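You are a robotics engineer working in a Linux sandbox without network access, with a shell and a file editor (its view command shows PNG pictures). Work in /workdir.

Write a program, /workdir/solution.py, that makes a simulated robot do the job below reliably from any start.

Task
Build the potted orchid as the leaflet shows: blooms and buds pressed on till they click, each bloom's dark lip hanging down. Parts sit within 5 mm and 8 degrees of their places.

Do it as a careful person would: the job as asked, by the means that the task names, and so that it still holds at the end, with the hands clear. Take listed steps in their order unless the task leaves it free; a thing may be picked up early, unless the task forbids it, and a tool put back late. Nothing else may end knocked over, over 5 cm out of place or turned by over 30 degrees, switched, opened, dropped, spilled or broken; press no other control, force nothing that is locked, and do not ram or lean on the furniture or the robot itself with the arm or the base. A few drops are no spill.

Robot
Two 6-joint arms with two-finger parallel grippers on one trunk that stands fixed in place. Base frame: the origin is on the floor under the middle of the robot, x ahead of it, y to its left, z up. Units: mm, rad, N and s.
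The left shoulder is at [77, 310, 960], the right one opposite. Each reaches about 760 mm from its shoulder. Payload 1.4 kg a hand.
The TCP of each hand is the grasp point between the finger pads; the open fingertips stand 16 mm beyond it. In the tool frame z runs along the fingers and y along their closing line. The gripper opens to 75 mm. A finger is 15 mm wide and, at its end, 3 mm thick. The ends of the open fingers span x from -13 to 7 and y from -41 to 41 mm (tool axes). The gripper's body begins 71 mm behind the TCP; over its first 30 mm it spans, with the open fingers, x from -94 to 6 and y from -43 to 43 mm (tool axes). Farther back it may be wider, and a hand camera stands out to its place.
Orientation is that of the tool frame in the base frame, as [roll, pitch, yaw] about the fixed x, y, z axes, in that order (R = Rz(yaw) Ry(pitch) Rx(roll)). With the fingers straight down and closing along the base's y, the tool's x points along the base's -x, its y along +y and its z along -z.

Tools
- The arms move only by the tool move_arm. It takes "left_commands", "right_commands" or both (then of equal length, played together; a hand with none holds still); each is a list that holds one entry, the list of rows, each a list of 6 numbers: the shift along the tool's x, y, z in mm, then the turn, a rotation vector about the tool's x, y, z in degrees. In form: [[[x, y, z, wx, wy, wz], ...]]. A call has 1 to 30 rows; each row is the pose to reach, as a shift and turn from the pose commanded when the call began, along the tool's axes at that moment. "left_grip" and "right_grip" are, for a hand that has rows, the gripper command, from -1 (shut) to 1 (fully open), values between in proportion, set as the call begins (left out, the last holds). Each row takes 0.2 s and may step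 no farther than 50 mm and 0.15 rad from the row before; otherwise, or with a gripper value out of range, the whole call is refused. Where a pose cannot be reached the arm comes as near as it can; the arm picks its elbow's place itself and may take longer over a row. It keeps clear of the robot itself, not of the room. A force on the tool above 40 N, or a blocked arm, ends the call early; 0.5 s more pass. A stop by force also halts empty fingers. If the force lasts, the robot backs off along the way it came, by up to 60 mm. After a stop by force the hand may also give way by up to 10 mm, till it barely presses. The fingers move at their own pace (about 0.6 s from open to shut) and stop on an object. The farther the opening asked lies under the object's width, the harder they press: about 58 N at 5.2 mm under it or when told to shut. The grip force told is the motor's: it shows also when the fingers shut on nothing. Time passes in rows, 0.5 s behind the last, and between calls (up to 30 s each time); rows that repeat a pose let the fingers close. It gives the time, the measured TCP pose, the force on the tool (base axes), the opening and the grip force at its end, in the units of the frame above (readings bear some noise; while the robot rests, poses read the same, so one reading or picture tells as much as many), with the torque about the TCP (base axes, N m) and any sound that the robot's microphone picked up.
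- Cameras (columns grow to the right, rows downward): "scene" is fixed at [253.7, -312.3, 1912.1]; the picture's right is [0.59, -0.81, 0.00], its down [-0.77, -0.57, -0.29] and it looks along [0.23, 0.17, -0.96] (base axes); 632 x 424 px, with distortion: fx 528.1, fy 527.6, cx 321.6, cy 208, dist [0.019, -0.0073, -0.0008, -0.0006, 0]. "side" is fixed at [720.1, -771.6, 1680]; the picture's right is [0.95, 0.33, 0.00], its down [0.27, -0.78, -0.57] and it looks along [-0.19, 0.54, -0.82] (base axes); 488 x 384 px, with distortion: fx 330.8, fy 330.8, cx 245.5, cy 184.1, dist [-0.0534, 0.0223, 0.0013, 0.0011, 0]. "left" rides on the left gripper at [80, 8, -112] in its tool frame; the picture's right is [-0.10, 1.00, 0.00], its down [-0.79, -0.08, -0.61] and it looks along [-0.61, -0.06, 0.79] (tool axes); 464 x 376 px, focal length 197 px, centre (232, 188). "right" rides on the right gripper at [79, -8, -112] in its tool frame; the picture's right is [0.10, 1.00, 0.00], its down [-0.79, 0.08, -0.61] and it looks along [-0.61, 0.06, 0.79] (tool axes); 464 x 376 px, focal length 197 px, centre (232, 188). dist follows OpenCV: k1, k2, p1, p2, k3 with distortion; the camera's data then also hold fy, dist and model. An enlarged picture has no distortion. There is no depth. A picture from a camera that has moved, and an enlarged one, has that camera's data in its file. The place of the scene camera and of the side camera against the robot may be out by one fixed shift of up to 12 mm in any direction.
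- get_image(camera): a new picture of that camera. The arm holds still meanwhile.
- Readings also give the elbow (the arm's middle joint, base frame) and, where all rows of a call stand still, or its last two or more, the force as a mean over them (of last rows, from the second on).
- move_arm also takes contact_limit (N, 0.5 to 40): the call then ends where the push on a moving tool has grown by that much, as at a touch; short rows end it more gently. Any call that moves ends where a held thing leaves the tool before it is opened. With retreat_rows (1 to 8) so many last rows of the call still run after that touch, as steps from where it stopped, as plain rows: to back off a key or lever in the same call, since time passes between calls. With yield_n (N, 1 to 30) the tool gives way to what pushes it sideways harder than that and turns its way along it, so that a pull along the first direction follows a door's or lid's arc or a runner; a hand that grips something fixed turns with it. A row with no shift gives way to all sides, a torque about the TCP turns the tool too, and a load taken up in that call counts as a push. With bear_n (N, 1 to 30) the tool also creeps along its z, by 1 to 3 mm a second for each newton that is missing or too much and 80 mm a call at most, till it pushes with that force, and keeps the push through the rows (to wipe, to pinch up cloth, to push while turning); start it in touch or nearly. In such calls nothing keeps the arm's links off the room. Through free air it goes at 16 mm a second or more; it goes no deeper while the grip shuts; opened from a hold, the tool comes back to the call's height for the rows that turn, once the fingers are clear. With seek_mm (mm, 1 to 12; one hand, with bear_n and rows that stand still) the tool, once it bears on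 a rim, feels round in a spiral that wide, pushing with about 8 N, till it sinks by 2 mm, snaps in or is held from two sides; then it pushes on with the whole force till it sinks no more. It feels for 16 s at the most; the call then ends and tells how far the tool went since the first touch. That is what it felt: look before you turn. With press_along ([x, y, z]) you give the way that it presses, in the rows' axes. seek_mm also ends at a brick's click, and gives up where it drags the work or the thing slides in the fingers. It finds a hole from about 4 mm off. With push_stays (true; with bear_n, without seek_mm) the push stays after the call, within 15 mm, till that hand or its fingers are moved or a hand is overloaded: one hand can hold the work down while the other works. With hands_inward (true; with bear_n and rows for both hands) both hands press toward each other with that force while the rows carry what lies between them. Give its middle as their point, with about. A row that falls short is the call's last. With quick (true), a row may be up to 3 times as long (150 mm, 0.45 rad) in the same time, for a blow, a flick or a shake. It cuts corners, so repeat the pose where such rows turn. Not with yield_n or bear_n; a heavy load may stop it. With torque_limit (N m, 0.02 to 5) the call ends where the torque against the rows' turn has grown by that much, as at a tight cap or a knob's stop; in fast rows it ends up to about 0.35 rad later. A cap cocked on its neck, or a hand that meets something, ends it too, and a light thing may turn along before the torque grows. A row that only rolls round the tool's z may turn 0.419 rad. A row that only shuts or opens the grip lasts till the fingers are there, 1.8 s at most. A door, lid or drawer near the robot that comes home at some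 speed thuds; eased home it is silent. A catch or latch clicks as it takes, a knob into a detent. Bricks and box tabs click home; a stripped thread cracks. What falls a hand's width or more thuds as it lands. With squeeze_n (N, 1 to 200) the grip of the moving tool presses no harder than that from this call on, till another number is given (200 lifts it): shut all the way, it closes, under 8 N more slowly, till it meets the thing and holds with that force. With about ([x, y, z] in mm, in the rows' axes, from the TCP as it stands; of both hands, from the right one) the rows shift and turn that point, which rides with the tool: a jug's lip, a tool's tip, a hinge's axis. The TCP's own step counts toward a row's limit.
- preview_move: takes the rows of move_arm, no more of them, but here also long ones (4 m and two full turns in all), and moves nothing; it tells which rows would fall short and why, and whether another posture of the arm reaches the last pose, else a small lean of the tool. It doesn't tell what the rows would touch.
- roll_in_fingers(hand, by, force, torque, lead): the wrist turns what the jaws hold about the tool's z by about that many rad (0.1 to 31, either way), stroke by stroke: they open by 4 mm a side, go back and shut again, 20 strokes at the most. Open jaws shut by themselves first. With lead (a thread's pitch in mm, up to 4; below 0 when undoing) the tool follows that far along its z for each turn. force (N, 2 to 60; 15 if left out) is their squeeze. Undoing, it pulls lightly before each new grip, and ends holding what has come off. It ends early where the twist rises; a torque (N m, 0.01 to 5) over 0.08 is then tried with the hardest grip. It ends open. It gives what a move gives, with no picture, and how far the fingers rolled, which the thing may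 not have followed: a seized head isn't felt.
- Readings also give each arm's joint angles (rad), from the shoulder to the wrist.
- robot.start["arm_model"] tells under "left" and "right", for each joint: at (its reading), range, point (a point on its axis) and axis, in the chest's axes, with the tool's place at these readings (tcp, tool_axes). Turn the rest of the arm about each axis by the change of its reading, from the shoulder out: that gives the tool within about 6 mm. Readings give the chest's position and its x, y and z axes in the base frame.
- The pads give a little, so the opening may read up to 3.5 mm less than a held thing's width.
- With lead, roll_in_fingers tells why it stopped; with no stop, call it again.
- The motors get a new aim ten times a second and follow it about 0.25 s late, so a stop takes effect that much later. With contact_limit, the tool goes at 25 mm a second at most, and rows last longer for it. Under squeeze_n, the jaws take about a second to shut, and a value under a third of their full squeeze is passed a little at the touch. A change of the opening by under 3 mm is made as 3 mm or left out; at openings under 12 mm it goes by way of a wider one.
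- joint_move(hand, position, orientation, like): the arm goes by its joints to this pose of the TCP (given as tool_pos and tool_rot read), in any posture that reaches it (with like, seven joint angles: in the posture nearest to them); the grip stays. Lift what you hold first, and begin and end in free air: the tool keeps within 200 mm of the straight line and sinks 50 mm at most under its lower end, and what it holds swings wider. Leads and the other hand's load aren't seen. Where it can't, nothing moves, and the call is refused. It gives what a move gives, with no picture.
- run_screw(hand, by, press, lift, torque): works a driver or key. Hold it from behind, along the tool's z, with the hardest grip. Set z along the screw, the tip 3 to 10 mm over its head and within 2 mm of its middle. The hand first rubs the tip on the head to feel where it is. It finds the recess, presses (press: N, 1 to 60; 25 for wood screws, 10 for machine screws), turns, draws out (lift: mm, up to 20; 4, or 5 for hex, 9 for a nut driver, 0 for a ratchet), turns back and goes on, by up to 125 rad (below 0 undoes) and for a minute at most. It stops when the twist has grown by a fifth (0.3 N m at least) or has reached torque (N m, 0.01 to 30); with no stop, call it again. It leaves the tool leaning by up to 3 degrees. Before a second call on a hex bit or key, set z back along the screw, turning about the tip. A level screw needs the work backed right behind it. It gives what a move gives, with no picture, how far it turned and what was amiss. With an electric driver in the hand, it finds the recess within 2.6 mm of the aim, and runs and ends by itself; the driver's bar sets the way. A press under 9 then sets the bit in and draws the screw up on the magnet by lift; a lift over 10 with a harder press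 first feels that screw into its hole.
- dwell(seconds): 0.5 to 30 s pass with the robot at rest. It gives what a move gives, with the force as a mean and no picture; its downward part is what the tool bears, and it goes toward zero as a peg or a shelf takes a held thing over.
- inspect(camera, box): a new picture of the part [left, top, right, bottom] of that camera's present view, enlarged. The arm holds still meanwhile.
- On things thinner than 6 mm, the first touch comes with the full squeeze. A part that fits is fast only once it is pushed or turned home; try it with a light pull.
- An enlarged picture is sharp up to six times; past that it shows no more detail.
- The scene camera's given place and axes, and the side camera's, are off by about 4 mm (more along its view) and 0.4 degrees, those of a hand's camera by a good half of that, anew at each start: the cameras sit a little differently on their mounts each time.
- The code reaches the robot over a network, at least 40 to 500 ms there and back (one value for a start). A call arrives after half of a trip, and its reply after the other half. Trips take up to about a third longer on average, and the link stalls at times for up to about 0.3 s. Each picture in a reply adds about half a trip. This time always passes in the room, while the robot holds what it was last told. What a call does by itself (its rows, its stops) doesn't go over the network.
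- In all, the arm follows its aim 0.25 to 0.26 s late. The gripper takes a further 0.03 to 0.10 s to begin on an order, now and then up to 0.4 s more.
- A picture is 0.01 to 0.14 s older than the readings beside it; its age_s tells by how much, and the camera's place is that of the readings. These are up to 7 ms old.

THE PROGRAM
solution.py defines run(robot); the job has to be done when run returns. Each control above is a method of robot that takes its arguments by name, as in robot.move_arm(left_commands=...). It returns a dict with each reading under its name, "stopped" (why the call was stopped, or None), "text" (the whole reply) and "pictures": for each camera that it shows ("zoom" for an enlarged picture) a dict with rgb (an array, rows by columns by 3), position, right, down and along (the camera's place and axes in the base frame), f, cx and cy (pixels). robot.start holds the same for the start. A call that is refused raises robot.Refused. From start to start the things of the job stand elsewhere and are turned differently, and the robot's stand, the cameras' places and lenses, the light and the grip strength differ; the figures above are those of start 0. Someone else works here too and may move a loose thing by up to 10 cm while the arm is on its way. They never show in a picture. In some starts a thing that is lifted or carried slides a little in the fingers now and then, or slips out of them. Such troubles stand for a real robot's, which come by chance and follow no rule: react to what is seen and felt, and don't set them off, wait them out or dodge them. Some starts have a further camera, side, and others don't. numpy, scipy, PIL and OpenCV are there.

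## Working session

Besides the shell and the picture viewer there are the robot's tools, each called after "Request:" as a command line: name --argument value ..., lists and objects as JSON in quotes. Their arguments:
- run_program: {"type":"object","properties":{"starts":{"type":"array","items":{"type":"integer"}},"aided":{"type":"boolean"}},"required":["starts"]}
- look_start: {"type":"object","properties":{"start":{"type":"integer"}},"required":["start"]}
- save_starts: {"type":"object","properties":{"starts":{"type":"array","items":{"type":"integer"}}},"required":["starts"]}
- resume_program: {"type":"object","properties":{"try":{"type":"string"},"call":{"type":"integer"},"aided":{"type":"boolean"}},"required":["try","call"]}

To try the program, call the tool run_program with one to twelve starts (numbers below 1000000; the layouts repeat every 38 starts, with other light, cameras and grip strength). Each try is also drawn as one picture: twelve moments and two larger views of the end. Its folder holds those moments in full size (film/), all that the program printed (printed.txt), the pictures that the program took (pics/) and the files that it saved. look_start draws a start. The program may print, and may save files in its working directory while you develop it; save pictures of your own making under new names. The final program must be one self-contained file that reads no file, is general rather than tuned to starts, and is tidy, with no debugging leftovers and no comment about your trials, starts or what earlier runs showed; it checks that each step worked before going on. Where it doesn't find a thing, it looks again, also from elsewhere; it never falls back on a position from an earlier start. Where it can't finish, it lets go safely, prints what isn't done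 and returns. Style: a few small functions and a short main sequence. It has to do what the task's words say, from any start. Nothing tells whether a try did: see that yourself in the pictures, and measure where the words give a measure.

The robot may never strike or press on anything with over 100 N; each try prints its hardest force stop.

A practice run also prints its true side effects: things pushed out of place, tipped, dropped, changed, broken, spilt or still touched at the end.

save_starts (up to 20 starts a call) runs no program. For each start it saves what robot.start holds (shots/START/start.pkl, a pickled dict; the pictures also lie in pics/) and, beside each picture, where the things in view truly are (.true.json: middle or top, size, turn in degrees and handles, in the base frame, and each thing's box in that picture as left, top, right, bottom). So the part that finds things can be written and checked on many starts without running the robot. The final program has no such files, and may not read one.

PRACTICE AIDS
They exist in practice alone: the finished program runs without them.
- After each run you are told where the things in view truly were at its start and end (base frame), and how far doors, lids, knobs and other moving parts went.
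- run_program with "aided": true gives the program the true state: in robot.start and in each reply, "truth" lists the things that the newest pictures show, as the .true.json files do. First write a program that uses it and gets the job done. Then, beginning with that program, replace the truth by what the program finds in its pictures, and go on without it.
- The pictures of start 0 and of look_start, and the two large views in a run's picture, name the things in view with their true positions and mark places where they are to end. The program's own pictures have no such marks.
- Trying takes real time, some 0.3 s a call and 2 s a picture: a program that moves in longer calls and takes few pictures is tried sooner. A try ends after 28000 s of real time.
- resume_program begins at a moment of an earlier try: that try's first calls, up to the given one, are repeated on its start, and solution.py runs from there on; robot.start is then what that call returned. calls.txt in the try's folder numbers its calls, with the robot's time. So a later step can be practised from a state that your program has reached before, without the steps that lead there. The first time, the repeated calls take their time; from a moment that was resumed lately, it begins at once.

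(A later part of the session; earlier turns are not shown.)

```bash
cd /workdir && cat dev/src/f_space.py dev/src/g_cell.py
```

```text
# ---------------------------------------------------------------- keeping clear

ROBOT_BOXES = [((-300, -440, 0), (205, 440, 880)), ((-90, -50, 0), (20, 50, 1800)), ((-300, 500, 0), (215, 1000, 920)),
               ((0, 240, 0), (120, 360, 1010)), ((0, -360, 0), (120, -240, 1010))]
ROOM = 14.0  # mm kept free around an arm that travels


def box_distance(points, low, high):
    out = np.maximum(np.asarray(low) - points, points - np.asarray(high))
    return np.linalg.norm(np.maximum(out, 0), axis=-1) + np.minimum(out.max(-1), 0)


def gap_to(tree, balls, enough):
    """The gap between each ball and some points, counted up to a limit."""
    gaps = np.full(balls.shape[:-1], float(enough))
    for group in balls[..., 3] < 10, balls[..., 3] >= 10:
        part = balls[group]
        gaps[group] = tree.query(part[:, :3], distance_upper_bound=part[:, 3].max(initial=0) + enough)[0] - part[:, 3]
    return np.minimum(gaps, enough)


class Space:
    """The table, the robot's stand, some things and perhaps the balls of another arm, as obstacles."""

    def __init__(self, table, things, balls=None, margin=0.0):
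        self.table, self.margin = table, margin
        self.stand, self.flat = [(np.eye(4), *corners) for corners in ROBOT_BOXES], [(np.eye(4), (*table[0], 0), (*table[1], TABLE))]
        self.flat += [(inv(t.T), t.model.vertices.min(0), t.model.vertices.max(0)) for t in things if t.kind in FIXTURES]
        self.trees = [(cKDTree(np.concatenate([np.zeros((1, 3))] + [t.skin for t in things if t.kind not in FIXTURES + ("leaflet",)])), 0)]
        self.trees += [(cKDTree(t.skin), 15) for t in things if t.kind == "leaflet"]
        if balls is not None:
            self.trees += [(cKDTree(balls[balls[:, 3] > 30, :3]), 50), (cKDTree(balls[:, :3]), 30)]

    def clearance(self, balls, enough=25.0, furniture=True):
        """For sets of balls (n, k, 4), the least gap of each to the obstacles, counted up to a limit."""
        balls = balls + [0, 0, 0, self.margin]
        gaps = np.min([gap_to(tree, balls, enough + thick) - thick for tree, thick in self.trees], 0)
        low, back = balls[..., 2] - balls[..., 3] < TABLE + 20 + enough, balls[..., 0] - balls[..., 3] < 215 + enough
        for boxes, near, spare in ((self.flat, low, 0), (self.stand, back, self.margin + 8)) if furniture else ():
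            for T, *corners in boxes:
                gaps[near] = np.minimum(gaps[near], box_distance(apply(T, balls[near, :3]), *corners) - balls[near, 3] + spare)
        return gaps.min(1)

    def room(self, arm, poses, width, load=None, enough=ROOM):
        """For tool poses: the clearance of the arm, or a number far below zero where it can't reach."""
        qs, margin = arm.kin.inverse(poses)
        gaps = np.full(len(qs), -99.0)
        reached = np.flatnonzero(margin > 0.045)
        for part in np.array_split(reached, len(reached) // 400 + 1) if len(reached) else ():
            gaps[part] = self.clearance(arm.balls(qs[part], np.broadcast_to(width, len(qs))[part], load), enough)
        return gaps


def travel(a, b):
    return np.linalg.norm((a - b) * LEVER, axis=-1)


def waypoints(arm, ends, n=500):
    """Joint angles to try on the way: behind and above its ends at first, then farther and farther afield."""
    rng = np.random.default_rng(0)
    near = [shift(z=up) @ T @ shift(z=-back) for up, back in ((0, 50), (50, 0), (70, 70), (0, 120), (150, 0)) for T in arm.kin.chain(ends)[0]]
    qs, margin = arm.kin.inverse(np.array(near))
    mixed = ends[0] + rng.uniform(-0.3, 1.3, (n, 6)).clip(0, 1) * (ends[1] - ends[0])
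    spread = np.linspace(0.2, 0.7, n)[:, None]
    far = (mixed + spread * (rng.normal(size=(n, 6)) - np.eye(6)[1])).clip(*(arm.kin.range + [0.08, -0.08]).T)
    return np.r_[qs[margin > 0.06], far]


def way_out(arm, space, q):
    """Joint angles that lead in a straight line from q to where the arm has room, without coming nearer to anything."""
    T, options = arm.kin.forward(q), []
    for i, way in enumerate(unit([-T[:3, 2], Z, Z - T[:3, 2], *(side * T[:3, a] for a in (0, 1) for side in (1, -1))])):
        poses = np.array([shift(*way * mm) @ T for mm in range(0, 100, 6)])
        room = space.room(arm, poses, arm.width, arm.load)
        room[np.maximum.accumulate(np.maximum.accumulate(room) - room) > 1.5] = -FAR
        options.append((room.max() - room.argmax() / 8 - i / 3, poses[:room.argmax() + 1]))
        if room.max() >= ROOM and not i:
            break
    return arm.kin.inverse(max(options, key=lambda option: option[0])[1])[0]


def find_route(arm, space, start, goal, overhang):
    """Joint angles between which the arm can travel in straight joint moves, or None. A tree of ways grows from either end.

    What the hand carries keeps over the table, but for that overhang.
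    """
    ends, load = np.array([start, goal]), arm.load
    at_ends = space.clearance(arm.balls(ends, load=load))

    def inland(qs):
        return inside(space.table, arm.kin.chain(qs)[0][:, :3, 3]) if arm.held else np.zeros(len(qs))

    shore = min(*inland(ends), 80) - overhang

    def advance(a, b):
        """b if the way there is free, else a place short of the obstacle."""
        qs = np.linspace(a, b, int(travel(a, b) / np.clip(at_ends.min() + space.margin, 5, 12)) + 2)
        need = np.minimum(ROOM, (at_ends - 1.5 + 0.15 * travel(qs[:, None], ends)).min(1))
        for i in range(0, len(qs), 16):
            part = np.s_[i:i + 16]
            blocked = (space.clearance(arm.balls(qs[part], load=load), ROOM) < need[part]) | (inland(qs[part]) < shore)
            if blocked.any():
                return qs[max(i + blocked.argmax() - 4, 0)]
        return b

    def extend(tree, target):
        way = min(tree, key=lambda way: travel(way[-1], target))
        tree.append(way + [advance(way[-1], target)])
        return tree[-1]

    def shorten(route):
        k = next(k for k in range(len(route) - 1, 0, -1) if k == 1 or advance(route[0], route[k]) is route[k])
        return [route[0]] + (shorten(route[k:]) if k < len(route) - 1 else [route[k]])

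    if advance(start, goal) is goal:
        return ends
    trees = [[start]], [[goal]]
    for i, target in enumerate(waypoints(arm, ends) if at_ends.min() + space.margin > -8 else ()):
        one = extend(trees[i % 2], target)
        two = extend(trees[1 - i % 2], one[-1])
        if two[-1] is one[-1]:
            route = (one + two[-2::-1])[::1 - 2 * (i % 2)]
            for _ in range(2):
                route = shorten([q for a, b in zip(route, route[1:]) for q in np.linspace(a, b, 3, endpoint=False)] + route[-1:])[::-1]
            return np.array(route)
    return None


def paced(route, step=42.0):
    """Joint angles along a route that start and end gently and slow down at its corners."""
    rows = []
    for a, b in zip(route, route[1:]):
        t = np.linspace(0, 1, int(travel(a, b) / step) + 3)[1:]
        rows.append(a + np.outer(0.3 * t + 0.7 * t * t * (3 - 2 * t), b - a))
    return np.concatenate(rows)


# ---------------------------------------------------------------- the robot among the things

PARKS = np.array([(-0.6, -0.9, 2.3, 1.1, 1.57, 0), (0.25, -0.9, 2.3, 1.1, 1.57, 0)])
DOWNWARD = np.array([turn(Z, yaw) @ turn(Y, -tilt) @ turn(Y, 180) @ turn(Z, roll)
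                     for yaw in range(-120, 121, 15) for tilt in range(4, 110, 12) for roll in range(-90, 91, 30)])


class Cell:
    """Both arms, the cameras and what is known about the things."""

    def __init__(self, robot):
        self.robot, self.arms = robot, [Arm(robot, side) for side in SIDES]
        self.lenses = {name: robot.start["pictures"][name] for name in ("scene", *SIDES)}
        self.whites = {name: grey_of(picture["rgb"]) for name, picture in self.lenses.items()}
        self.scene, self.table, self.things = camera_of(self.lenses["scene"]), None, []
        self.seated, self.done, self.stopovers = {}, set(), 0

    def all(self, kind):
        return [thing for thing in self.things if thing.kind == kind]

    def one(self, kind):
        if not self.all(kind):
            raise Trouble(f"the {kind} isn't in sight")
        return self.all(kind)[0]

    @property
    def pot(self):
        return self.one("pot")

    @property
    def plant(self):
        return [self.pot, *self.seated.values()]

    def forget(self, thing):
        """Give up a thing that isn't where it was, with all that sits on it."""
        for part in [t for t in self.things if t.parent is thing]:
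            self.forget(part)
        self.things.remove(thing)
        self.seated = {seat: part for seat, part in self.seated.items() if part is not thing}
        self.done &= set(self.seated)

    def other(self, arm):
        return self.arms[arm is self.arms[0]]

    def space(self, without=(), more=(), balls=None, margin=0.0):
        """The obstacles that no hand holds."""
        left_out = [arm.held for arm in self.arms] + list(without)
        return Space(self.table, [t for t in self.things if t not in left_out] + list(more), balls, margin)

    def around(self, arm, margin=0.0):
        """The obstacles for an arm, among them the other arm."""
        other = self.other(arm)
        return self.space(balls=other.balls(other.q, load=other.load)[0], margin=margin)

    def go(self, arm, q, margin=0.0, yields=True):
        """Travel to joint angles, around whatever is in the way; the other arm makes room if it may."""
        other = self.other(arm)
        if yields and Space(self.table, [], other.balls(other.q)[0]).clearance(arm.balls(q, load=arm.load), 60, False)[0] < 60:
            self.park(other)
        for overhang in 15, 300:
            space = self.around(arm, margin)
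            out, back = way_out(arm, space, arm.q), way_out(arm, space, q)[::-1]
            route = find_route(arm, space, out[-1], back[0], overhang)
            if route is not None:
                return arm.follow(np.r_[out[1:], paced(route), back[1:]], 0.2)
            if yields:
                self.park(other)
        raise Trouble(f"the {arm.side} arm has no free way")

    def park(self, arm, which=0):
        if travel(arm.q, PARKS[which]) > 80:
            self.go(arm, PARKS[which], yields=False)

    def photo(self, arm, point, radius):
        """An enlarged view of a point's surroundings, from an arm's camera or else from the scene camera."""
        name = arm.side if arm else "scene"
        lens, c = self.lenses[name], apply(inv(arm.eye if arm else self.scene), point)
        size = np.array(lens["rgb"].shape[1::-1])
        half = size / 2 * np.clip(2 * radius * lens["f"] / max(c[2], 1) / size[1], 1 / 6, 1)
        centre = np.clip(c[:2] / max(c[2], 1) * lens["f"] + [lens["cx"], lens["cy"]], half, size - half)
        picture = self.robot.inspect(camera=name, box=np.round(np.r_[centre - half, centre + half]).astype(int).tolist())["pictures"]["zoom"]
        if arm:
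            arm.read = arm.nominal.inverse(camera_of(picture) @ inv(arm.given_mount))[0][0]
        view = View(picture, self.whites[name], arm.eye if arm else self.scene)
        view.doubt = view.doubt * (1 if arm else 2)
        for each in self.arms:
            view.cover_balls(each.balls(each.q)[0] + [0, 0, 0, 0.7 if each is arm else 3])
        if arm:
            view.hide(PALM, arm.T)
        return view

    def masked(self, view, thing):
        """A view with what other things hide of a thing left out."""
        view = view.copy()
        if thing.kind == "pot":
            view.cover(apply(thing.T, MODELS["walls"].skin(2)), 2)
        for other in self.things:
            near = np.linalg.norm(np.cross(other.middle - thing.middle, unit(thing.middle - view.camera[:3, 3])))
            if other is not thing and other.kind not in ("leaflet", "pad", "board") and near < thing.model.radius + other.model.radius + 10:
                view.cover(other.skin, other.model.spacing)
        return view

    def estimates(self, things, views, poses=None):
        """First guesses of the poses of things; how far off each may be depends on what holds it."""
        found = []
        for thing, T in zip(things, poses or [thing.T for thing in things]):
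            base, middle = found[0] if found and thing.parent is things[0] else None, thing.model.middle
            if base:
                prior = leeway(thing.local, (0.8, 0.8, 3), (3, 3, 6))
            elif thing.kind == "pot":
                prior = leeway(T, 3, (0.5, 0.5, 2), SOIL * Z)
            elif isinstance(thing.parent, Arm):
                prior = leeway(thing.local, (3, 2, 3), (3, 6, 3), apply(inv(thing.local), 9 * Z))
            elif thing.kind in STEMS and thing.parent:
                prior = leeway(T, 2.5, (1, 1, 4), STEMS[thing.kind][0])
            else:
                prior = leeway(T, 6, 7, middle)
            found.append(Estimate(thing.model, T, prior, [self.masked(view, thing) for view in views], base))
        return found

    def survey(self):
        """Look over the table with the scene camera, and add what isn't known yet."""
        height, width = self.lenses["scene"]["rgb"].shape[:2]
        boxes = [[round(k) for k in (i * width / 3, j * height / 3, (i + 1) * width / 3, (j + 1) * height / 3)] for j in range(3) for i in range(3)]
        view = View(mosaic([self.robot.inspect(camera="scene", box=b)["pictures"]["zoom"] for b in boxes]), self.whites["scene"], self.scene)
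        for arm in self.arms:
            view.cover_balls(arm.balls(arm.q)[0] + [0, 0, 0, 8])
        if self.table is None:
            self.table, self.things = find_table(view), [find_leaflet(view)]
        find_things(view, self.things, self.table)
        for pot in self.all("pot"):
            if pot.T[0, 0] < 0:
                pot.T = pot.T @ turn(Z, 180)

    def viewpoints(self, arm, point, ahead, space, room=ROOM):
        """Joint angles from which an arm has a point at that place in its tool frame, and the lines of sight."""
        poses = shift(*point) @ DOWNWARD @ shift(*-np.asarray(ahead, float))
        qs, margin = arm.kin.inverse(poses)
        poses, qs = poses[margin > 0.1], qs[margin > 0.1]
        free = space.room(arm, poses, arm.width, arm.load, room) >= room
        return qs[free], unit(point - (poses[free] @ arm.mount)[:, :3, 3])


def solve_calibration(cell, sightings, fingers, seen):
    """The arms' errors and the pot's pose that best explain the pictures of the pot and of the fingers."""
    own_spread = np.r_[np.full(6, 0.04), 0.002, np.full(3, 1.6), np.full(3, 0.005), np.full(3, 2.0), np.full(3, 0.002)]
    spread = np.r_[own_spread, own_spread, 10, 10, 4, 0.003, 0.003, 0.03, 1, 1, 0.3, 0.001, 0.001, 0.005]

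    def adopt(p):
        for arm, own in zip(cell.arms, p[:38].reshape(2, 19)):
            arm.offsets, arm.backlash, arm.mount = own[:6], own[6], arm.given_mount @ untwist(own[7:13])
            foot = arm.kin.points[0]
            arm.kin.base = untwist(p[38:44]) @ shift(*foot) @ untwist(own[13:]) @ shift(*-foot)
        cell.pot.T = seen @ untwist(p[44:])

    def misses(p):
        adopt(p * spread)
        terms = [p]
        for arm in cell.arms:
            qs = [read + arm.offsets + arm.backlash * way * np.eye(6)[0] for read, way, _, _ in sightings[arm.side]]
            for T, (_, _, M, root) in zip(arm.kin.chain(qs)[0] if qs else (), sightings[arm.side]):
                terms.append(root @ twist(inv(T @ arm.mount @ M) @ cell.pot.T))
            terms += [root @ twist(inv(arm.mount @ M)) for M, root in fingers[arm.side]]
        return np.concatenate(terms)

    adopt(least_squares(misses, np.zeros(len(spread)), loss="soft_l1", f_scale=3, max_nfev=12).x * spread)


def in_camera(estimate):
    """An estimate's pose in its one camera's frame, and the root of its information matrix."""
    return inv(estimate.views[0].camera) @ estimate.T, np.linalg.cholesky(inv(estimate.covariance)).T


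def sight_pot(cell, arm, doubt):
    view, pot = cell.photo(arm, apply(cell.pot.T, SOIL * Z), 65 + doubt), cell.pot
    view.doubt = np.array([0.5, 0.5, 0.5, 0.0015, 0.0015, 0.0015])
    view = cell.masked(view, pot)
    T = slide(view, pot.model, pot.T, doubt, np.arange(-3, 4) * doubt / 30)
    found, = fit([Estimate(pot.model, T, leeway(T, 25, 6, SOIL * Z), [view])], (20, 14, 10, 6, 4, 3, 3))
    return [(arm.read, arm.way, *in_camera(found))] if found.share > 0.6 else []


def sight_fingers(cell, arm):
    """Pictures of an arm's own fingertips against a bare part of the table."""
    spots = box(cell.table[0, 0] + np.arange(100, 500, 40), np.linspace(cell.table[0, 1] + 70, cell.table[1, 1] - 70, 26), [TABLE])
    taken = cKDTree(np.concatenate([t.model.skin(12) @ t.T[:3, :3].T + t.T[:3, 3] for t in cell.things])[:, :2]).query(spots[:, :2])[0]
    spot = spots[np.argmax(np.minimum(taken, 120) - 0.1 * np.linalg.norm(spots - arm.kin.points[0], axis=1))]
    qs, _ = cell.viewpoints(arm, spot, -arm.mount[:3, 3] * 1.2, cell.around(arm), 40)
    cell.go(arm, qs[travel(qs, arm.q).argmin()])
    found = []
    for width in (60, 25):
        arm.grip(width)
        view = cell.photo(arm, apply(arm.T, -5 * Z), 0.45 * width + 15)
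        view.rgb, view.doubt = view.rgb / np.percentile(view.rgb, 90, axis=(0, 1)).astype(np.float32), view.doubt / 4
        view.depth[:] = FAR
        estimate, = fit([Estimate(gripper_model(arm.width), arm.T, leeway(arm.T, 4, 1), [view])], (24, 16, 10, 6, 4, 3))
        found += [in_camera(estimate)] if estimate.share > 0.6 else []
    return found


def calibrate(cell):
    """Find how far the arms and cameras are off their readings, by looking at the pot from many postures."""
    sightings, fingers, seen = {side: [] for side in SIDES}, {side: [] for side in SIDES}, cell.pot.T
    for arm in cell.arms:
        visited = [PARKS[0]]
        for i in range(14):
            known = len(sightings[arm.side])
            margin, ahead = (45, 240) if known < 3 else (15, (110, 200)[i % 2])
            qs, sights = cell.viewpoints(arm, apply(cell.pot.T, SOIL * Z), (15, 0, ahead), cell.around(arm, margin))
            qs = qs[sights[:, 2] < -0.55]
            if known < 8 and len(qs):
                novelty = np.linalg.norm((qs[:, None] - visited) * [3, 1.5, 1.5, 1.5, 1.5, 0.7], axis=2).min(1)
                visited.append(qs[novelty.argmax() if known else np.abs(qs[:, 3:] - [0, 1.57, 0]).sum(1).argmin()])
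                with contextlib.suppress(Trouble):
                    cell.go(arm, visited[-1], margin)
                    sightings[arm.side] += sight_pot(cell, arm, 70 if known < 2 else 40 if known < 4 else 12)
                    solve_calibration(cell, sightings, fingers, seen)
        if len(sightings[arm.side]) < 6:
            raise Trouble(f"the {arm.side} camera doesn't find the pot")
        fingers[arm.side] = sight_fingers(cell, arm)
        solve_calibration(cell, sightings, fingers, seen)
        cell.park(arm)
    error = (cell.pot.T - seen)[:2, 3]
    cell.scene, cell.table = shift(*error) @ cell.scene, cell.table + error
    for thing in cell.things:
        if thing is not cell.pot:
            thing.T = shift(*error) @ thing.T
```

```bash
cd /workdir && cat dev/src/h_plan.py dev/src/i_look.py
```

```text
# ---------------------------------------------------------------- where the parts belong

class Seat:
    """A part's pose in the part that takes it. It goes in by depth against that part's z; the hand may leave it short by slack."""

    def __init__(self, kind, base, T, depth, slack):
        self.kind, self.base, self.T, self.depth, self.slack = kind, base, T, depth, slack
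        self.variants = np.array([T @ turn(Z, roll) for roll in range(0, 360, 20 if kind == "bud" else 360)])

    def offset(self, thing, base):
        """How far a thing is out of this seat: across (mm), along (mm) and in angle (degrees)."""
        T = inv(base.T) @ thing.T
        miss = T[:3, 3] - self.T[:3, 3]
        return np.hypot(*miss[:2]), miss[2], angle(T[:3, 2], Z) if self.kind == "bud" else gap(T, self.T)[1]


def leaflet_steps():
    """The seats in the leaflet's order: long leaves, short leaves, then each spike with its blooms and its bud."""
    seats = [Seat(kind, "pot", turn(Z, heading) @ shift(out, 0, SOIL - LEAF_DEPTH), LEAF_DEPTH, 2)
             for kind, heading, out in (("long leaf", 90, 34), ("long leaf", -90, 34), ("short leaf", 0, 28), ("short leaf", 180, 28))]
    for spike, y in ("tall spike", 14), ("short spike", -14):
        seats.append(Seat(spike, "pot", frame(-X, -Y, (0, y, SOIL - SPIKE_DEPTH)), SPIKE_DEPTH, 2))
        seats += [Seat("bloom" if root else "bud", spike, shift(x, y, COLLAR), PEG_TIP - COLLAR, 4.2) for x, y, root in PEGS[spike]]
    return seats


LEAF_DEPTH, SPIKE_DEPTH = 22.0, 35.0
SEATS = leaflet_steps()


def finished_plant(T):
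    """The pot at T and all parts as they will sit in it."""
    parts = [Thing("pot", T)]
    for seat in SEATS:
        parts.append(Thing(seat.kind, seat.T, next(part for part in parts if part.kind == seat.base)))
    return parts


# ---------------------------------------------------------------- choosing grasps and places

BACK_OFF = 40.0  # mm from which the fingers come straight to a grasp
LIFT = 35.0 * Z
HOVER = 20.0  # mm short of its hole at which a part is first looked at
PINCH_ROOM = 18.0  # mm by which the fingers open wider than what they pinch
WEAK = 2.6  # the cost from which a grasp will do for carrying, but not for pushing a part home
POT_ROOM = 14.0  # mm kept free beside the pot's way


def grip_sites(kind):
    """Where the fingers can hold a thing: middle, closing direction, width, and how much less it is liked."""
    if kind == "bloom":
        return [((0, 0, 13.5), (np.cos(a), np.sin(a), 0), 44.5, 0) for a in np.radians(range(0, 180, 10))]
    if kind == "bud":
        rolled = [(np.sin(a), np.cos(a), 0) for a in np.radians([0, 15, -15, 30, -30])]
        return [((0, 0, z), y, width, cost + abs(y[0])) for y in rolled for z, width, cost in ((17, 15.4, 0), (7, 10, 0.3))]
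    if "leaf" in kind:
        rib, normal, half = BLADES[kind]
        return ([((x, 0, z), Y, 14, -x / 8) for x in (0, -2) for z in (33, 30, 27)] + [((0, 0, z), X, 5, 0.3) for z in (31, 28)]
                + [(rib[i], Y, 2 * half[i], WEAK) for i in (5, 6, 7)]
                + [(rib[i] + Y * side * (half[i] - 8), normal[i], 2.5, WEAK + i / 20) for i in (3, 5, 7) for side in (1, -1)])
    stem, sites = STEMS[kind], [((0, 39, 0), X, 10, 0.5)]
    for i in range(8, 130, 8):
        across = np.cross(unit(stem[i + 1] - stem[i - 1]), Z)
        sites += [(stem[i], across * np.cos(a) + Z * np.sin(a), 6, abs(i - 45) / 60 + abs(a)) for a in np.radians([0, 20, -20, 40, -40])]
    return sites + [((x, y, 2), (np.cos(a), np.sin(a), 0), 9.5, np.hypot(x, y) / 150)
                    for x, y, _ in PEGS[kind] for a in np.radians(range(0, 180, 15))]


def between_pads(points, spare=1.5):
    """The opening at which the fingers meet some points (tool frame), if they come a little off."""
    x, y, z = points.T
    low, high, inner = (np.interp(spare - z, -FINGER[:, 0], FINGER[:, i]) for i in (1, 2, 3))
    return 2 * (np.abs(y) - inner)[(z < FINGER[0, 0] + spare) & (x > low - spare) & (x < high + spare)].max(initial=0)


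class Grasps:
    """Tool poses in a thing's frame that hold it, with the fingers' width, their opening before and after, and a cost."""

    def __init__(self, kind):
        rows = [(frame(y, X if abs(y[0]) < 0.9 else Z, c) @ turn(Z, a) @ turn(X, flip) @ shift(-1.5, 0, -depth), w, cost + (depth > 8) * 0.3)
                for c, y, w, cost in grip_sites(kind) for a in range(0, 360, 6) for flip in (90, -90) for depth in (11.5, 7)]
        T, width, cost = (np.array(v) for v in zip(*rows))
        tree, keep = cKDTree(MODELS[kind].skin(1.2)), np.flatnonzero((np.abs(T[:, 2, 2]) > 0.45) | (kind not in STEMS))
        for back, wider, least in (0, 1, -0.6), (0, 15, 2.5), (12, 15, 2.5), (25, 15, 2.5):
            parts = np.array_split(keep, len(keep) // 1000 + 1)
            keep = np.concatenate([k[gap_to(tree, carry(T[k] @ shift(z=-back), hand_balls(width[k] + wider)), 3).min(1) > least] for k in parts])
        if "leaf" in kind:
            keep = [k for k in keep if cost[k] >= WEAK or between_pads(apply(inv(T[k]), tree.data)) < width[k] + 0.8]
        self.T, self.width, self.cost = T[keep], width[keep], cost[keep]
        self.opening, self.release = self.width + 15, np.maximum(self.width + 9, 14)
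        if kind == "bloom":
            self.cost += np.arccos(-self.T[:, 2, 2].clip(-1, 1))


grasps_of = functools.lru_cache(None)(Grasps)


class Station:
    """Poses, any of which will do, at which a hand takes or leaves a thing; the way out from there, and the obstacles."""

    def __init__(self, poses, away, space, firm=False):
        self.poses, self.away, self.space, self.firm = np.reshape(poses, (-1, 4, 4)), away, space, firm

    def crowding(self, arm, poses, openings):
        """For tool poses there: a cost for lack of room, infinite where the hand can't come and go."""
        cost, left = np.zeros(len(poses)), np.arange(len(poses))
        for out, back, least in (0, 0, -2.6), (0, BACK_OFF, 4), (1, 0, 2), (0, 4, 0), (0, 18, 1.5), (0.5, 0, 1):
            if len(left) and (self.away.any() or not out):
                room = self.space.room(arm, shift(*out * self.away) @ poses[left] @ shift(z=-back), openings[left], enough=least + 4)
                cost[left] += np.where(room > least, (least + 4 - room) / 8, np.inf)
                left = left[room > least]
        return cost


def seat_station(table, seat, plant):
    """Where a hand leaves a part in its seat, on a plant built so far."""
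    base, short = next(part for part in plant if part.kind == seat.base), seat.slack / 2
    return Station(base.T @ shift(z=short) @ seat.variants, base.T[:3, 2] * (seat.depth - short + HOVER), Space(table, plant), True)


def strain(arm, poses):
    """For tool poses: a cost for being near the end of the arm's reach, infinite beyond, or near where it had a setback."""
    qs, margin = arm.kin.inverse(poses)
    cost = 6 * np.maximum(0.3 - margin, 0) + sum(1.5 * np.maximum(1 - travel(qs, q) / 300, 0) for q in arm.setbacks)
    return np.where(margin > 0.05, cost, np.inf).reshape(poses.shape[:-2])


def rank(arm, cost, stops, wanted=1):
    """Costs of options that each take the hand to some stops (station, tool poses, openings), the cheapest few at least."""
    cost = cost + sum(strain(arm, poses) for _, poses, _ in stops)
    order, total = np.argsort(cost, kind="stable")[:np.isfinite(cost).sum()], np.full(len(cost), np.inf)
    for i in range(0, len(order), 100):
        part = order[i:i + 100]
        if (total < cost[part[0]] + 0.4).sum() >= wanted:
            break
        total[part] = cost[part]
        for station, poses, openings in stops:
            part = part[np.isfinite(total[part])]
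            total[part] += station.crowding(arm, poses[part], np.broadcast_to(openings, len(cost))[part])
    return total


def rank_grasps(arm, kind, start=None, goal=None, wanted=1):
    """For each grasp, the cost of taking a thing at one station and of leaving it at another; either may be left out."""
    grasps, n = grasps_of(kind), len(goal.poses) if goal else 1
    k = np.tile(np.arange(len(grasps.T)), n)
    stops = [(start, start.poses @ grasps.T[k], grasps.opening[k])] if start else []
    stops += [(goal, (goal.poses[:, None] @ grasps.T).reshape(-1, 4, 4), grasps.release[k])] if goal else []
    cost = np.where((grasps.cost >= WEAK) & bool(goal and goal.firm), np.inf, grasps.cost)
    return rank(arm, cost[k], stops, wanted).reshape(n, -1).min(0)


def cheapest(arms, costs):
    """Cost, arm and number of the best option, given a function that tells an arm's costs."""
    options = [(np.r_[costs(arm), np.inf], arm) for arm in arms]
    return min(((cost.min(), arm, cost.argmin()) for cost, arm in options), key=lambda option: option[0])


def best_grasp(cell, thing, goal, arms=None):
    start = Station(thing.T, LIFT * thing.loose, cell.space(without=[thing]))
    return cheapest(arms or cell.arms, lambda arm: rank_grasps(arm, thing.kind, start, goal))


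def best_pose(cell, poses, cost, opening, space):
    """The arm and the one of some tool poses that suit best."""
    cost, arm, k = cheapest(cell.arms, lambda arm: rank(arm, cost, [(Station(poses, 0 * Z, space), poses, opening)]))
    if np.isinf(cost):
        raise Trouble("no hand gets to where it should press")
    return arm, poses[k]


def resting_places(cell, thing, shunned, rng):
    """Poses in which a thing could be laid down clear of all else, of the boards and of some shunned points."""
    others = [t for t in cell.things if t is not thing and t.kind not in ("pad", "leaflet")]
    tree = cKDTree(np.concatenate([t.skin for t in others] + [shunned])[:, :2])
    paper = cKDTree(cell.all("leaflet")[0].skin)
    up, low, high = LAID[thing.kind], cell.table[0] + 40, (700, cell.table[1, 1] - 40)
    poses = np.array([shift(*rng.uniform(low, high), 0) @ level(up, rng.uniform(0, 360)) @ shift(*-thing.model.middle) for _ in range(6000)])
    points = apply(poses, thing.model.skin(9))
    points[..., 2] += TABLE - points[..., 2].min()
    free = inside(cell.table, points).min(1) > 25
    if "spike" not in thing.kind:
        free &= ground(cell.things, points, 6).max(1) == ground(cell.things, points, -6).min(1)
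    free[free] = tree.query(points[free][..., :2], distance_upper_bound=20)[0].min(1) > 18
    free[free] = paper.query(points[free], distance_upper_bound=50)[0].min(1) > 45
    return np.array([settle(thing.kind, T, cell.things) for T in poses[free][:1200]]).reshape(-1, 4, 4)


def handiness(arm, places, kind, costs, rng):
    """For resting poses of one tilt: how well an arm gets there with some of the grasps that have a finite cost (0: not at all)."""
    grasps, which = grasps_of(kind), np.flatnonzero(np.isfinite(costs))
    balls = carry(places[0] @ grasps.T[which], hand_balls(grasps.opening[which]))
    which = which[(balls[..., 2] - balls[..., 3]).min(1, initial=FAR) > apply(places[0], MODELS[kind].vertices)[:, 2].min() + 0.5]
    if not len(which):
        return np.zeros(len(places))
    which = which[np.argsort(costs[which] + rng.exponential(0.7, len(which)))[:70]]
    return np.exp(-costs[which] - 2 * strain(arm, places[:, None] @ grasps.T[which])).sum(1)


def find_stopover(cell, thing, goal, shunned=np.zeros((0, 3)), future=()):
    """A station to lay a thing down at, from which it can go on to a goal, or at least is easier to take. future: parts to come."""
    rng, kind = np.random.default_rng(cell.stopovers), thing.kind
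    cell.stopovers += 1
    places = resting_places(cell, thing, np.concatenate([shunned] + [part.skin for part in future]), rng)
    if not len(places):
        raise Trouble(f"there is no room to lay down a {kind}")
    now, later = cell.space(without=[thing]), cell.space(without=[thing], more=future)
    start = Station(thing.T, LIFT, now)
    there = sum(handiness(arm, places, kind, rank_grasps(arm, kind, start, wanted=300), rng) for arm in cell.arms)
    for aim in goal, None:
        costs = [rank_grasps(arm, kind, goal=aim, wanted=300) if aim else grasps_of(kind).cost for arm in cell.arms]
        score = np.minimum(there, 0.3) * np.sqrt(sum(handiness(arm, places, kind, cost, rng) for arm, cost in zip(cell.arms, costs)))
        for T in places[np.argsort(-score)[:min(15, (score > 0).sum())]]:
            stopover, onward = Station(T, LIFT, now), Station(T, LIFT, later)
            if all(cheapest(cell.arms, lambda arm: rank_grasps(arm, kind, a, b))[0] < np.inf for a, b in ((start, stopover), (onward, aim))):
                return stopover
    raise Trouble(f"no hand gets hold of a {kind}")


@functools.lru_cache(None)
def pinch_poses(kind):
    """Tool poses, in the frame of a bloom or bud on its peg, with a finger before it and one behind the peg; their costs and span."""
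    top = MODELS[kind].vertices[:, 2].max() + 2
    rows = [(shift(z=top / 2 - 3.5) @ turn(Z, heading) @ turn(X, 90 + tilt) @ turn(Z, roll) @ shift(z=tilt / 20 - 11) @ turn(Z, flip) @ shift(-1.5),
             tilt / 12 + abs(roll) / 10) for heading in range(0, 360, 5) for tilt in (0, 7, 14) for roll in (0, -7, 7) for flip in (0, 180)]
    return *(np.array(v) for v in zip(*rows)), top + 7


def clear_pinches(table, kind, T, rest):
    """The pinches of a part seated at T that keep the hand off the rest of the plant, and their costs."""
    poses, cost, span = pinch_poses(kind)
    poses, space = T @ poses, Space(table, rest)
    keep = np.flatnonzero(poses[:, 2, 2] < 0.2)
    for wider, back, least in (3, 0, -1), (PINCH_ROOM, 0, 1.5), (PINCH_ROOM, 16, 1.5), (PINCH_ROOM, 32, 2):
        keep = keep[space.clearance(carry(poses[keep] @ shift(z=-back), hand_balls(span + wider)), 3, False) > least] if len(keep) else keep
    return poses[keep], cost[keep]


def pot_path(start, end):
    """Poses on the pot's way to its place; the last stretch goes straight toward the robot."""
    before = shift(np.clip(start[0, 3] - end[0, 3], 0, 25)) @ end
    legs = [(A, B, int(max(np.array(gap(A, B)) / (5, 3))) + 1) for A, B in ((start, before), (before, end))]
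    return np.array([between(A, B, (i + 1) / n) for A, B, n in legs for i in range(n)])


def pot_track(start, end):
    """Points that the pot's sides sweep over on its way."""
    sides = [apply(turn(Z, a), box([50.5], np.linspace(-50.5, 50.5, 15), [0])) for a in range(0, 360, 90)]
    return apply(pot_path(start, end), np.concatenate(sides)).reshape(-1, 3)


def in_track(thing, track):
    return cKDTree(track[:, :2]).query(apply(thing.T, thing.model.skin(5))[:, :2], distance_upper_bound=POT_ROOM)[0].min() < POT_ROOM


def choose_pot_place(cell):
    """Where the pot can be dragged to so that the arms reach to pinch every peg, with few things in the way."""
    plant = finished_plant(shift(z=TABLE))
    pegs = [clear_pinches(cell.table, part.kind, part.T, plant[:i]) for i, part in enumerate(plant) if part.kind in ("bloom", "bud")]
    nearest = max([apply(rack.T, rack.model.vertices)[:, 0].max() for rack in cell.all("rack")] + [cell.table[0, 0] + 120]) + 58
    near = [t for t in cell.things if t.loose and np.linalg.norm(t.middle - cell.pot.middle) < 300 + t.model.radius]

    @functools.lru_cache(None)
    def reach(x, y, yaw):
        T = shift(x, y) @ turn(Z, yaw)
        return min(max((arm.kin.inverse(T @ poses)[1] - 0.03 * cost).max() for arm in cell.arms) for poses, cost in pegs)

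    def merit(x, y, yaw):
        track = pot_track(cell.pot.T, shift(x, y, TABLE) @ turn(Z, yaw))
        if (ground(cell.things, track, 4) > TABLE).any():
            return -1
        effort = sum(0.02 + 0.04 * ("spike" in t.kind) for t in near if in_track(t, track)) + abs(y - cell.pot.T[1, 3]) / 1e4 + abs(yaw) / 1e3
        return min(reach(x, y, yaw - 2.5), reach(x, y, yaw + 2.5), 0.2) - effort

    x, y, yaw = max(box(max(nearest, 430) + np.arange(0, 80, 18), range(-90, 50, 15), range(-10, 11, 5)), key=lambda place: merit(*place))
    return shift(x, y, TABLE) @ turn(Z, yaw)


# ---------------------------------------------------------------- looking closely

SURE, SEEN = 0.7, 0.42  # shares of a thing's outline that a picture has to bear out
STAND_OFF = 70.0


def coarse(view, factor):
    small = copy.copy(view)
    size = (view.shape[1] // factor, view.shape[0] // factor)
    whole = np.s_[:size[1] * factor, :size[0] * factor]
    small.rgb = cv2.resize(view.rgb[whole], size, interpolation=cv2.INTER_AREA)
    small.depth = cv2.resize(view.depth[whole], size, interpolation=cv2.INTER_NEAREST)
    small.f, small.centre, small.shape = view.f / factor, (view.centre + 0.5) / factor - 0.5, size[::-1]
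    small.maps, small.blur = {}, 0.5
    return small


def refine(estimates):
    """Fit from coarse to fine."""
    sharp = [e.views for e in estimates]
    for e in estimates:
        e.views = [coarse(view, int(np.clip(round(view.scale(apply(e.T, e.model.middle)) / 1.6), 1, 6))) for view in e.views]
    fit(estimates, (10, 7, 4))
    moved = [view.camera for view in estimates[0].views]
    for e, views in zip(estimates, sharp):
        e.views = views
    return fit(estimates, (8, 5, 4, 3), moved)


def other_guesses(cell, view, thing):
    """Poses worth trying for a thing that isn't quite where it was expected."""
    if isinstance(thing.parent, Arm):
        pads = thing.parent.T @ shift(z=9)
        return [slide(view, thing.model, pads @ turn(Y, pivot) @ inv(pads) @ thing.T, 18) for pivot in (0, -15, 15, -32, 32)]
    T = slide(view, thing.model, thing.T, 25)
    if not thing.loose:
        return [T]
    slid = apply(T, thing.model.middle)
    resting = guesses(view, [thing.kind], thing.middle, 30)[:4] if thing.kind not in STEMS else []
    return ([shift(*view.at_height(view.project(slid), thing.middle[2]) - slid) @ T]
            + [along_sight(view, kind, U, cell.things) for _, kind, U in resting])


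def locate(cell, things, views):
    """Set the poses of things, bases first, from some views; tell whether they show the last of them."""
    found = refine(cell.estimates(things, views))
    if min(e.share for e in found) < SURE:
        starts = []
        for thing, first in zip(things, found):
            poses = other_guesses(cell, cell.masked(views[0], thing), thing) if first.share < SURE else []
            others = [refine(cell.estimates([thing], views, [T]))[0] for T in poses]
            starts.append(max([first] + others, key=lambda e: e.share + 0.08 * (e is first)))
        if starts != found:
            found = refine(cell.estimates(things, views, [e.T for e in starts]))
    for thing, e in zip(things, found):
        if e.share > SEEN:
            thing.T = e.T
    return found[-1].share > SEEN


def look(cell, arms, things, point, radius):
    """Locate things near a point as the first arm has to reach them; a second camera tells how they lie to each other."""
    views = [cell.photo(arm, point, radius) for arm in arms]
    for view, doubt in zip(views, (0.2, 2)):
        view.doubt = view.doubt * doubt
    return locate(cell, things, views)


def examine(cell, arm, thing, P):
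    """Locate a loose thing from aside and then from short of the tool pose P."""
    space, last = cell.space(), P @ shift(-8, 0, -STAND_OFF)
    focus = apply(P, 9 * Z) if thing.kind in STEMS else thing.middle
    qs, sights = cell.viewpoints(arm, focus, (15, 0, 110), space)
    if not len(qs):
        raise Trouble(f"the {arm.side} camera can't get near a {thing.kind}")
    if space.room(arm, last[None], arm.width)[0] > 10:
        end, sight = arm.joints(last), unit(focus - (last @ arm.mount)[:3, 3])
    else:
        k = (travel(qs, arm.joints(P)) + 1000 * (sights[:, 2] > -0.6)).argmin()
        end, sight = qs[k], sights[k]
    cost = 0.3 * travel(qs, arm.q) + travel(qs, end) + 3000 * np.maximum(sights @ sight - 0.83, 0) + 2000 * np.maximum(sights[:, 2] + 0.6, 0)
    views = []
    for q in qs[cost.argmin()], end:
        cell.go(arm, q)
        views.insert(0, cell.photo(arm, focus, min(thing.model.radius + 18, 85)))
    if not locate(cell, [thing], views):
        cell.forget(thing)
        raise Trouble(f"a {thing.kind} isn't where it was")


def visible(eyes, points, balls):
    """The share of the points that each eye sees past the balls."""
    rays = eyes[:, None] - points
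    offsets = balls[:, :3] - points[:, None]
    along = np.einsum("epk,pbk->epb", unit(rays), offsets)
    blocked = (along > 6) & (along < np.linalg.norm(rays, axis=2)[..., None]) & (np.sum(offsets ** 2, 2) - along ** 2 < (balls[:, 3] + 1) ** 2)
    return 1 - blocked.any(2).mean(1)


def watch(cell, arm, points, axis, slant):
    """Bring a camera to where it sees some points past the other hand, at about that cosine to an axis. Tell if it got there."""
    worker, focus = cell.other(arm), points.mean(0)
    near = [t for t in cell.plant if np.linalg.norm(t.middle - focus) < t.model.radius + 80]
    balls = np.concatenate([worker.balls(worker.q)[0]] + [thing_balls(t.model, t.T, 2.5) for t in near])
    space, options = cell.around(arm), []
    for ahead in (90, 170, 280):
        qs, sights = cell.viewpoints(arm, focus, (15, 0, ahead), space, 20)
        steep, alike = np.abs(sights @ axis), np.abs(sights @ unit(focus - worker.eye[:3, 3]))
        askew = 1 - (unit(sights - np.outer(sights @ axis, axis)) @ worker.T[:3, 1]) ** 2
        options += zip(ahead / 250 + 3 * (steep - slant) ** 2 + alike ** 4 + askew ** 2 * bool(worker.held) + travel(qs, arm.q) / 1500, qs)
    options = sorted(options, key=lambda option: option[0])[:240]
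    if not options:
        return False
    cost, qs = (np.array(v) for v in zip(*options))
    eyes = (arm.kin.chain(qs)[0] @ arm.mount)[:, :3, 3]
    cost += 4 - 4 * np.concatenate([visible(part, points, balls) for part in np.array_split(eyes, len(eyes) // 30 + 1)])
    for q in qs[np.argsort(cost)[:12:5]]:
        with contextlib.suppress(Trouble):
            cell.go(arm, q, yields=False)
            return True
    return False


def search(cell):
    """Fold the arms back and find anew what lies on the table. What isn't seen is taken to lie where it was."""
    unseen = None
    for which in range(len(PARKS)):
        for arm in cell.arms:
            cell.park(arm, which)
        if unseen is None:
            unseen = [t for t in cell.things if t.loose or t.kind == "pot" and not cell.seated]
            cell.things = [t for t in cell.things if t not in unseen]
        cell.survey()
        if all(len(cell.all(kind)) == n for kind, n in COUNTS.items() if not unseen or kind not in FIXTURES):
            break
    for thing in unseen:
        alike = cell.all(thing.kind)
        if len(alike) < COUNTS[thing.kind] and all(np.linalg.norm(t.middle - thing.middle) > 30 for t in alike):
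            cell.things.append(thing)


def sweep(cell, kind):
    """Look over the table with the hands' cameras, from the pot outward, until loose things of a kind turn up."""
    spots = box(cell.table[0, 0] + np.array([80, 250, 420]), np.linspace(cell.table[0, 1] + 90, cell.table[1, 1] - 90, 7), [TABLE])
    for spot in spots[np.argsort(np.linalg.norm(spots - cell.pot.middle, axis=1))]:
        arm = cell.arms[int(spot[1] < 0)]
        qs, sights = cell.viewpoints(arm, spot, (70, 0, 230), cell.space(), 30)
        if len(qs):
            cell.go(arm, qs[(sights[:, 2] + travel(qs, arm.q) / 5000).argmin()])
            find_things(cell.photo(arm, spot, 130), cell.things, cell.table)
        found = [t for t in cell.all(kind) if t.loose]
        if found:
            return found
    raise Trouble(f"no {kind} is left on the table")
```

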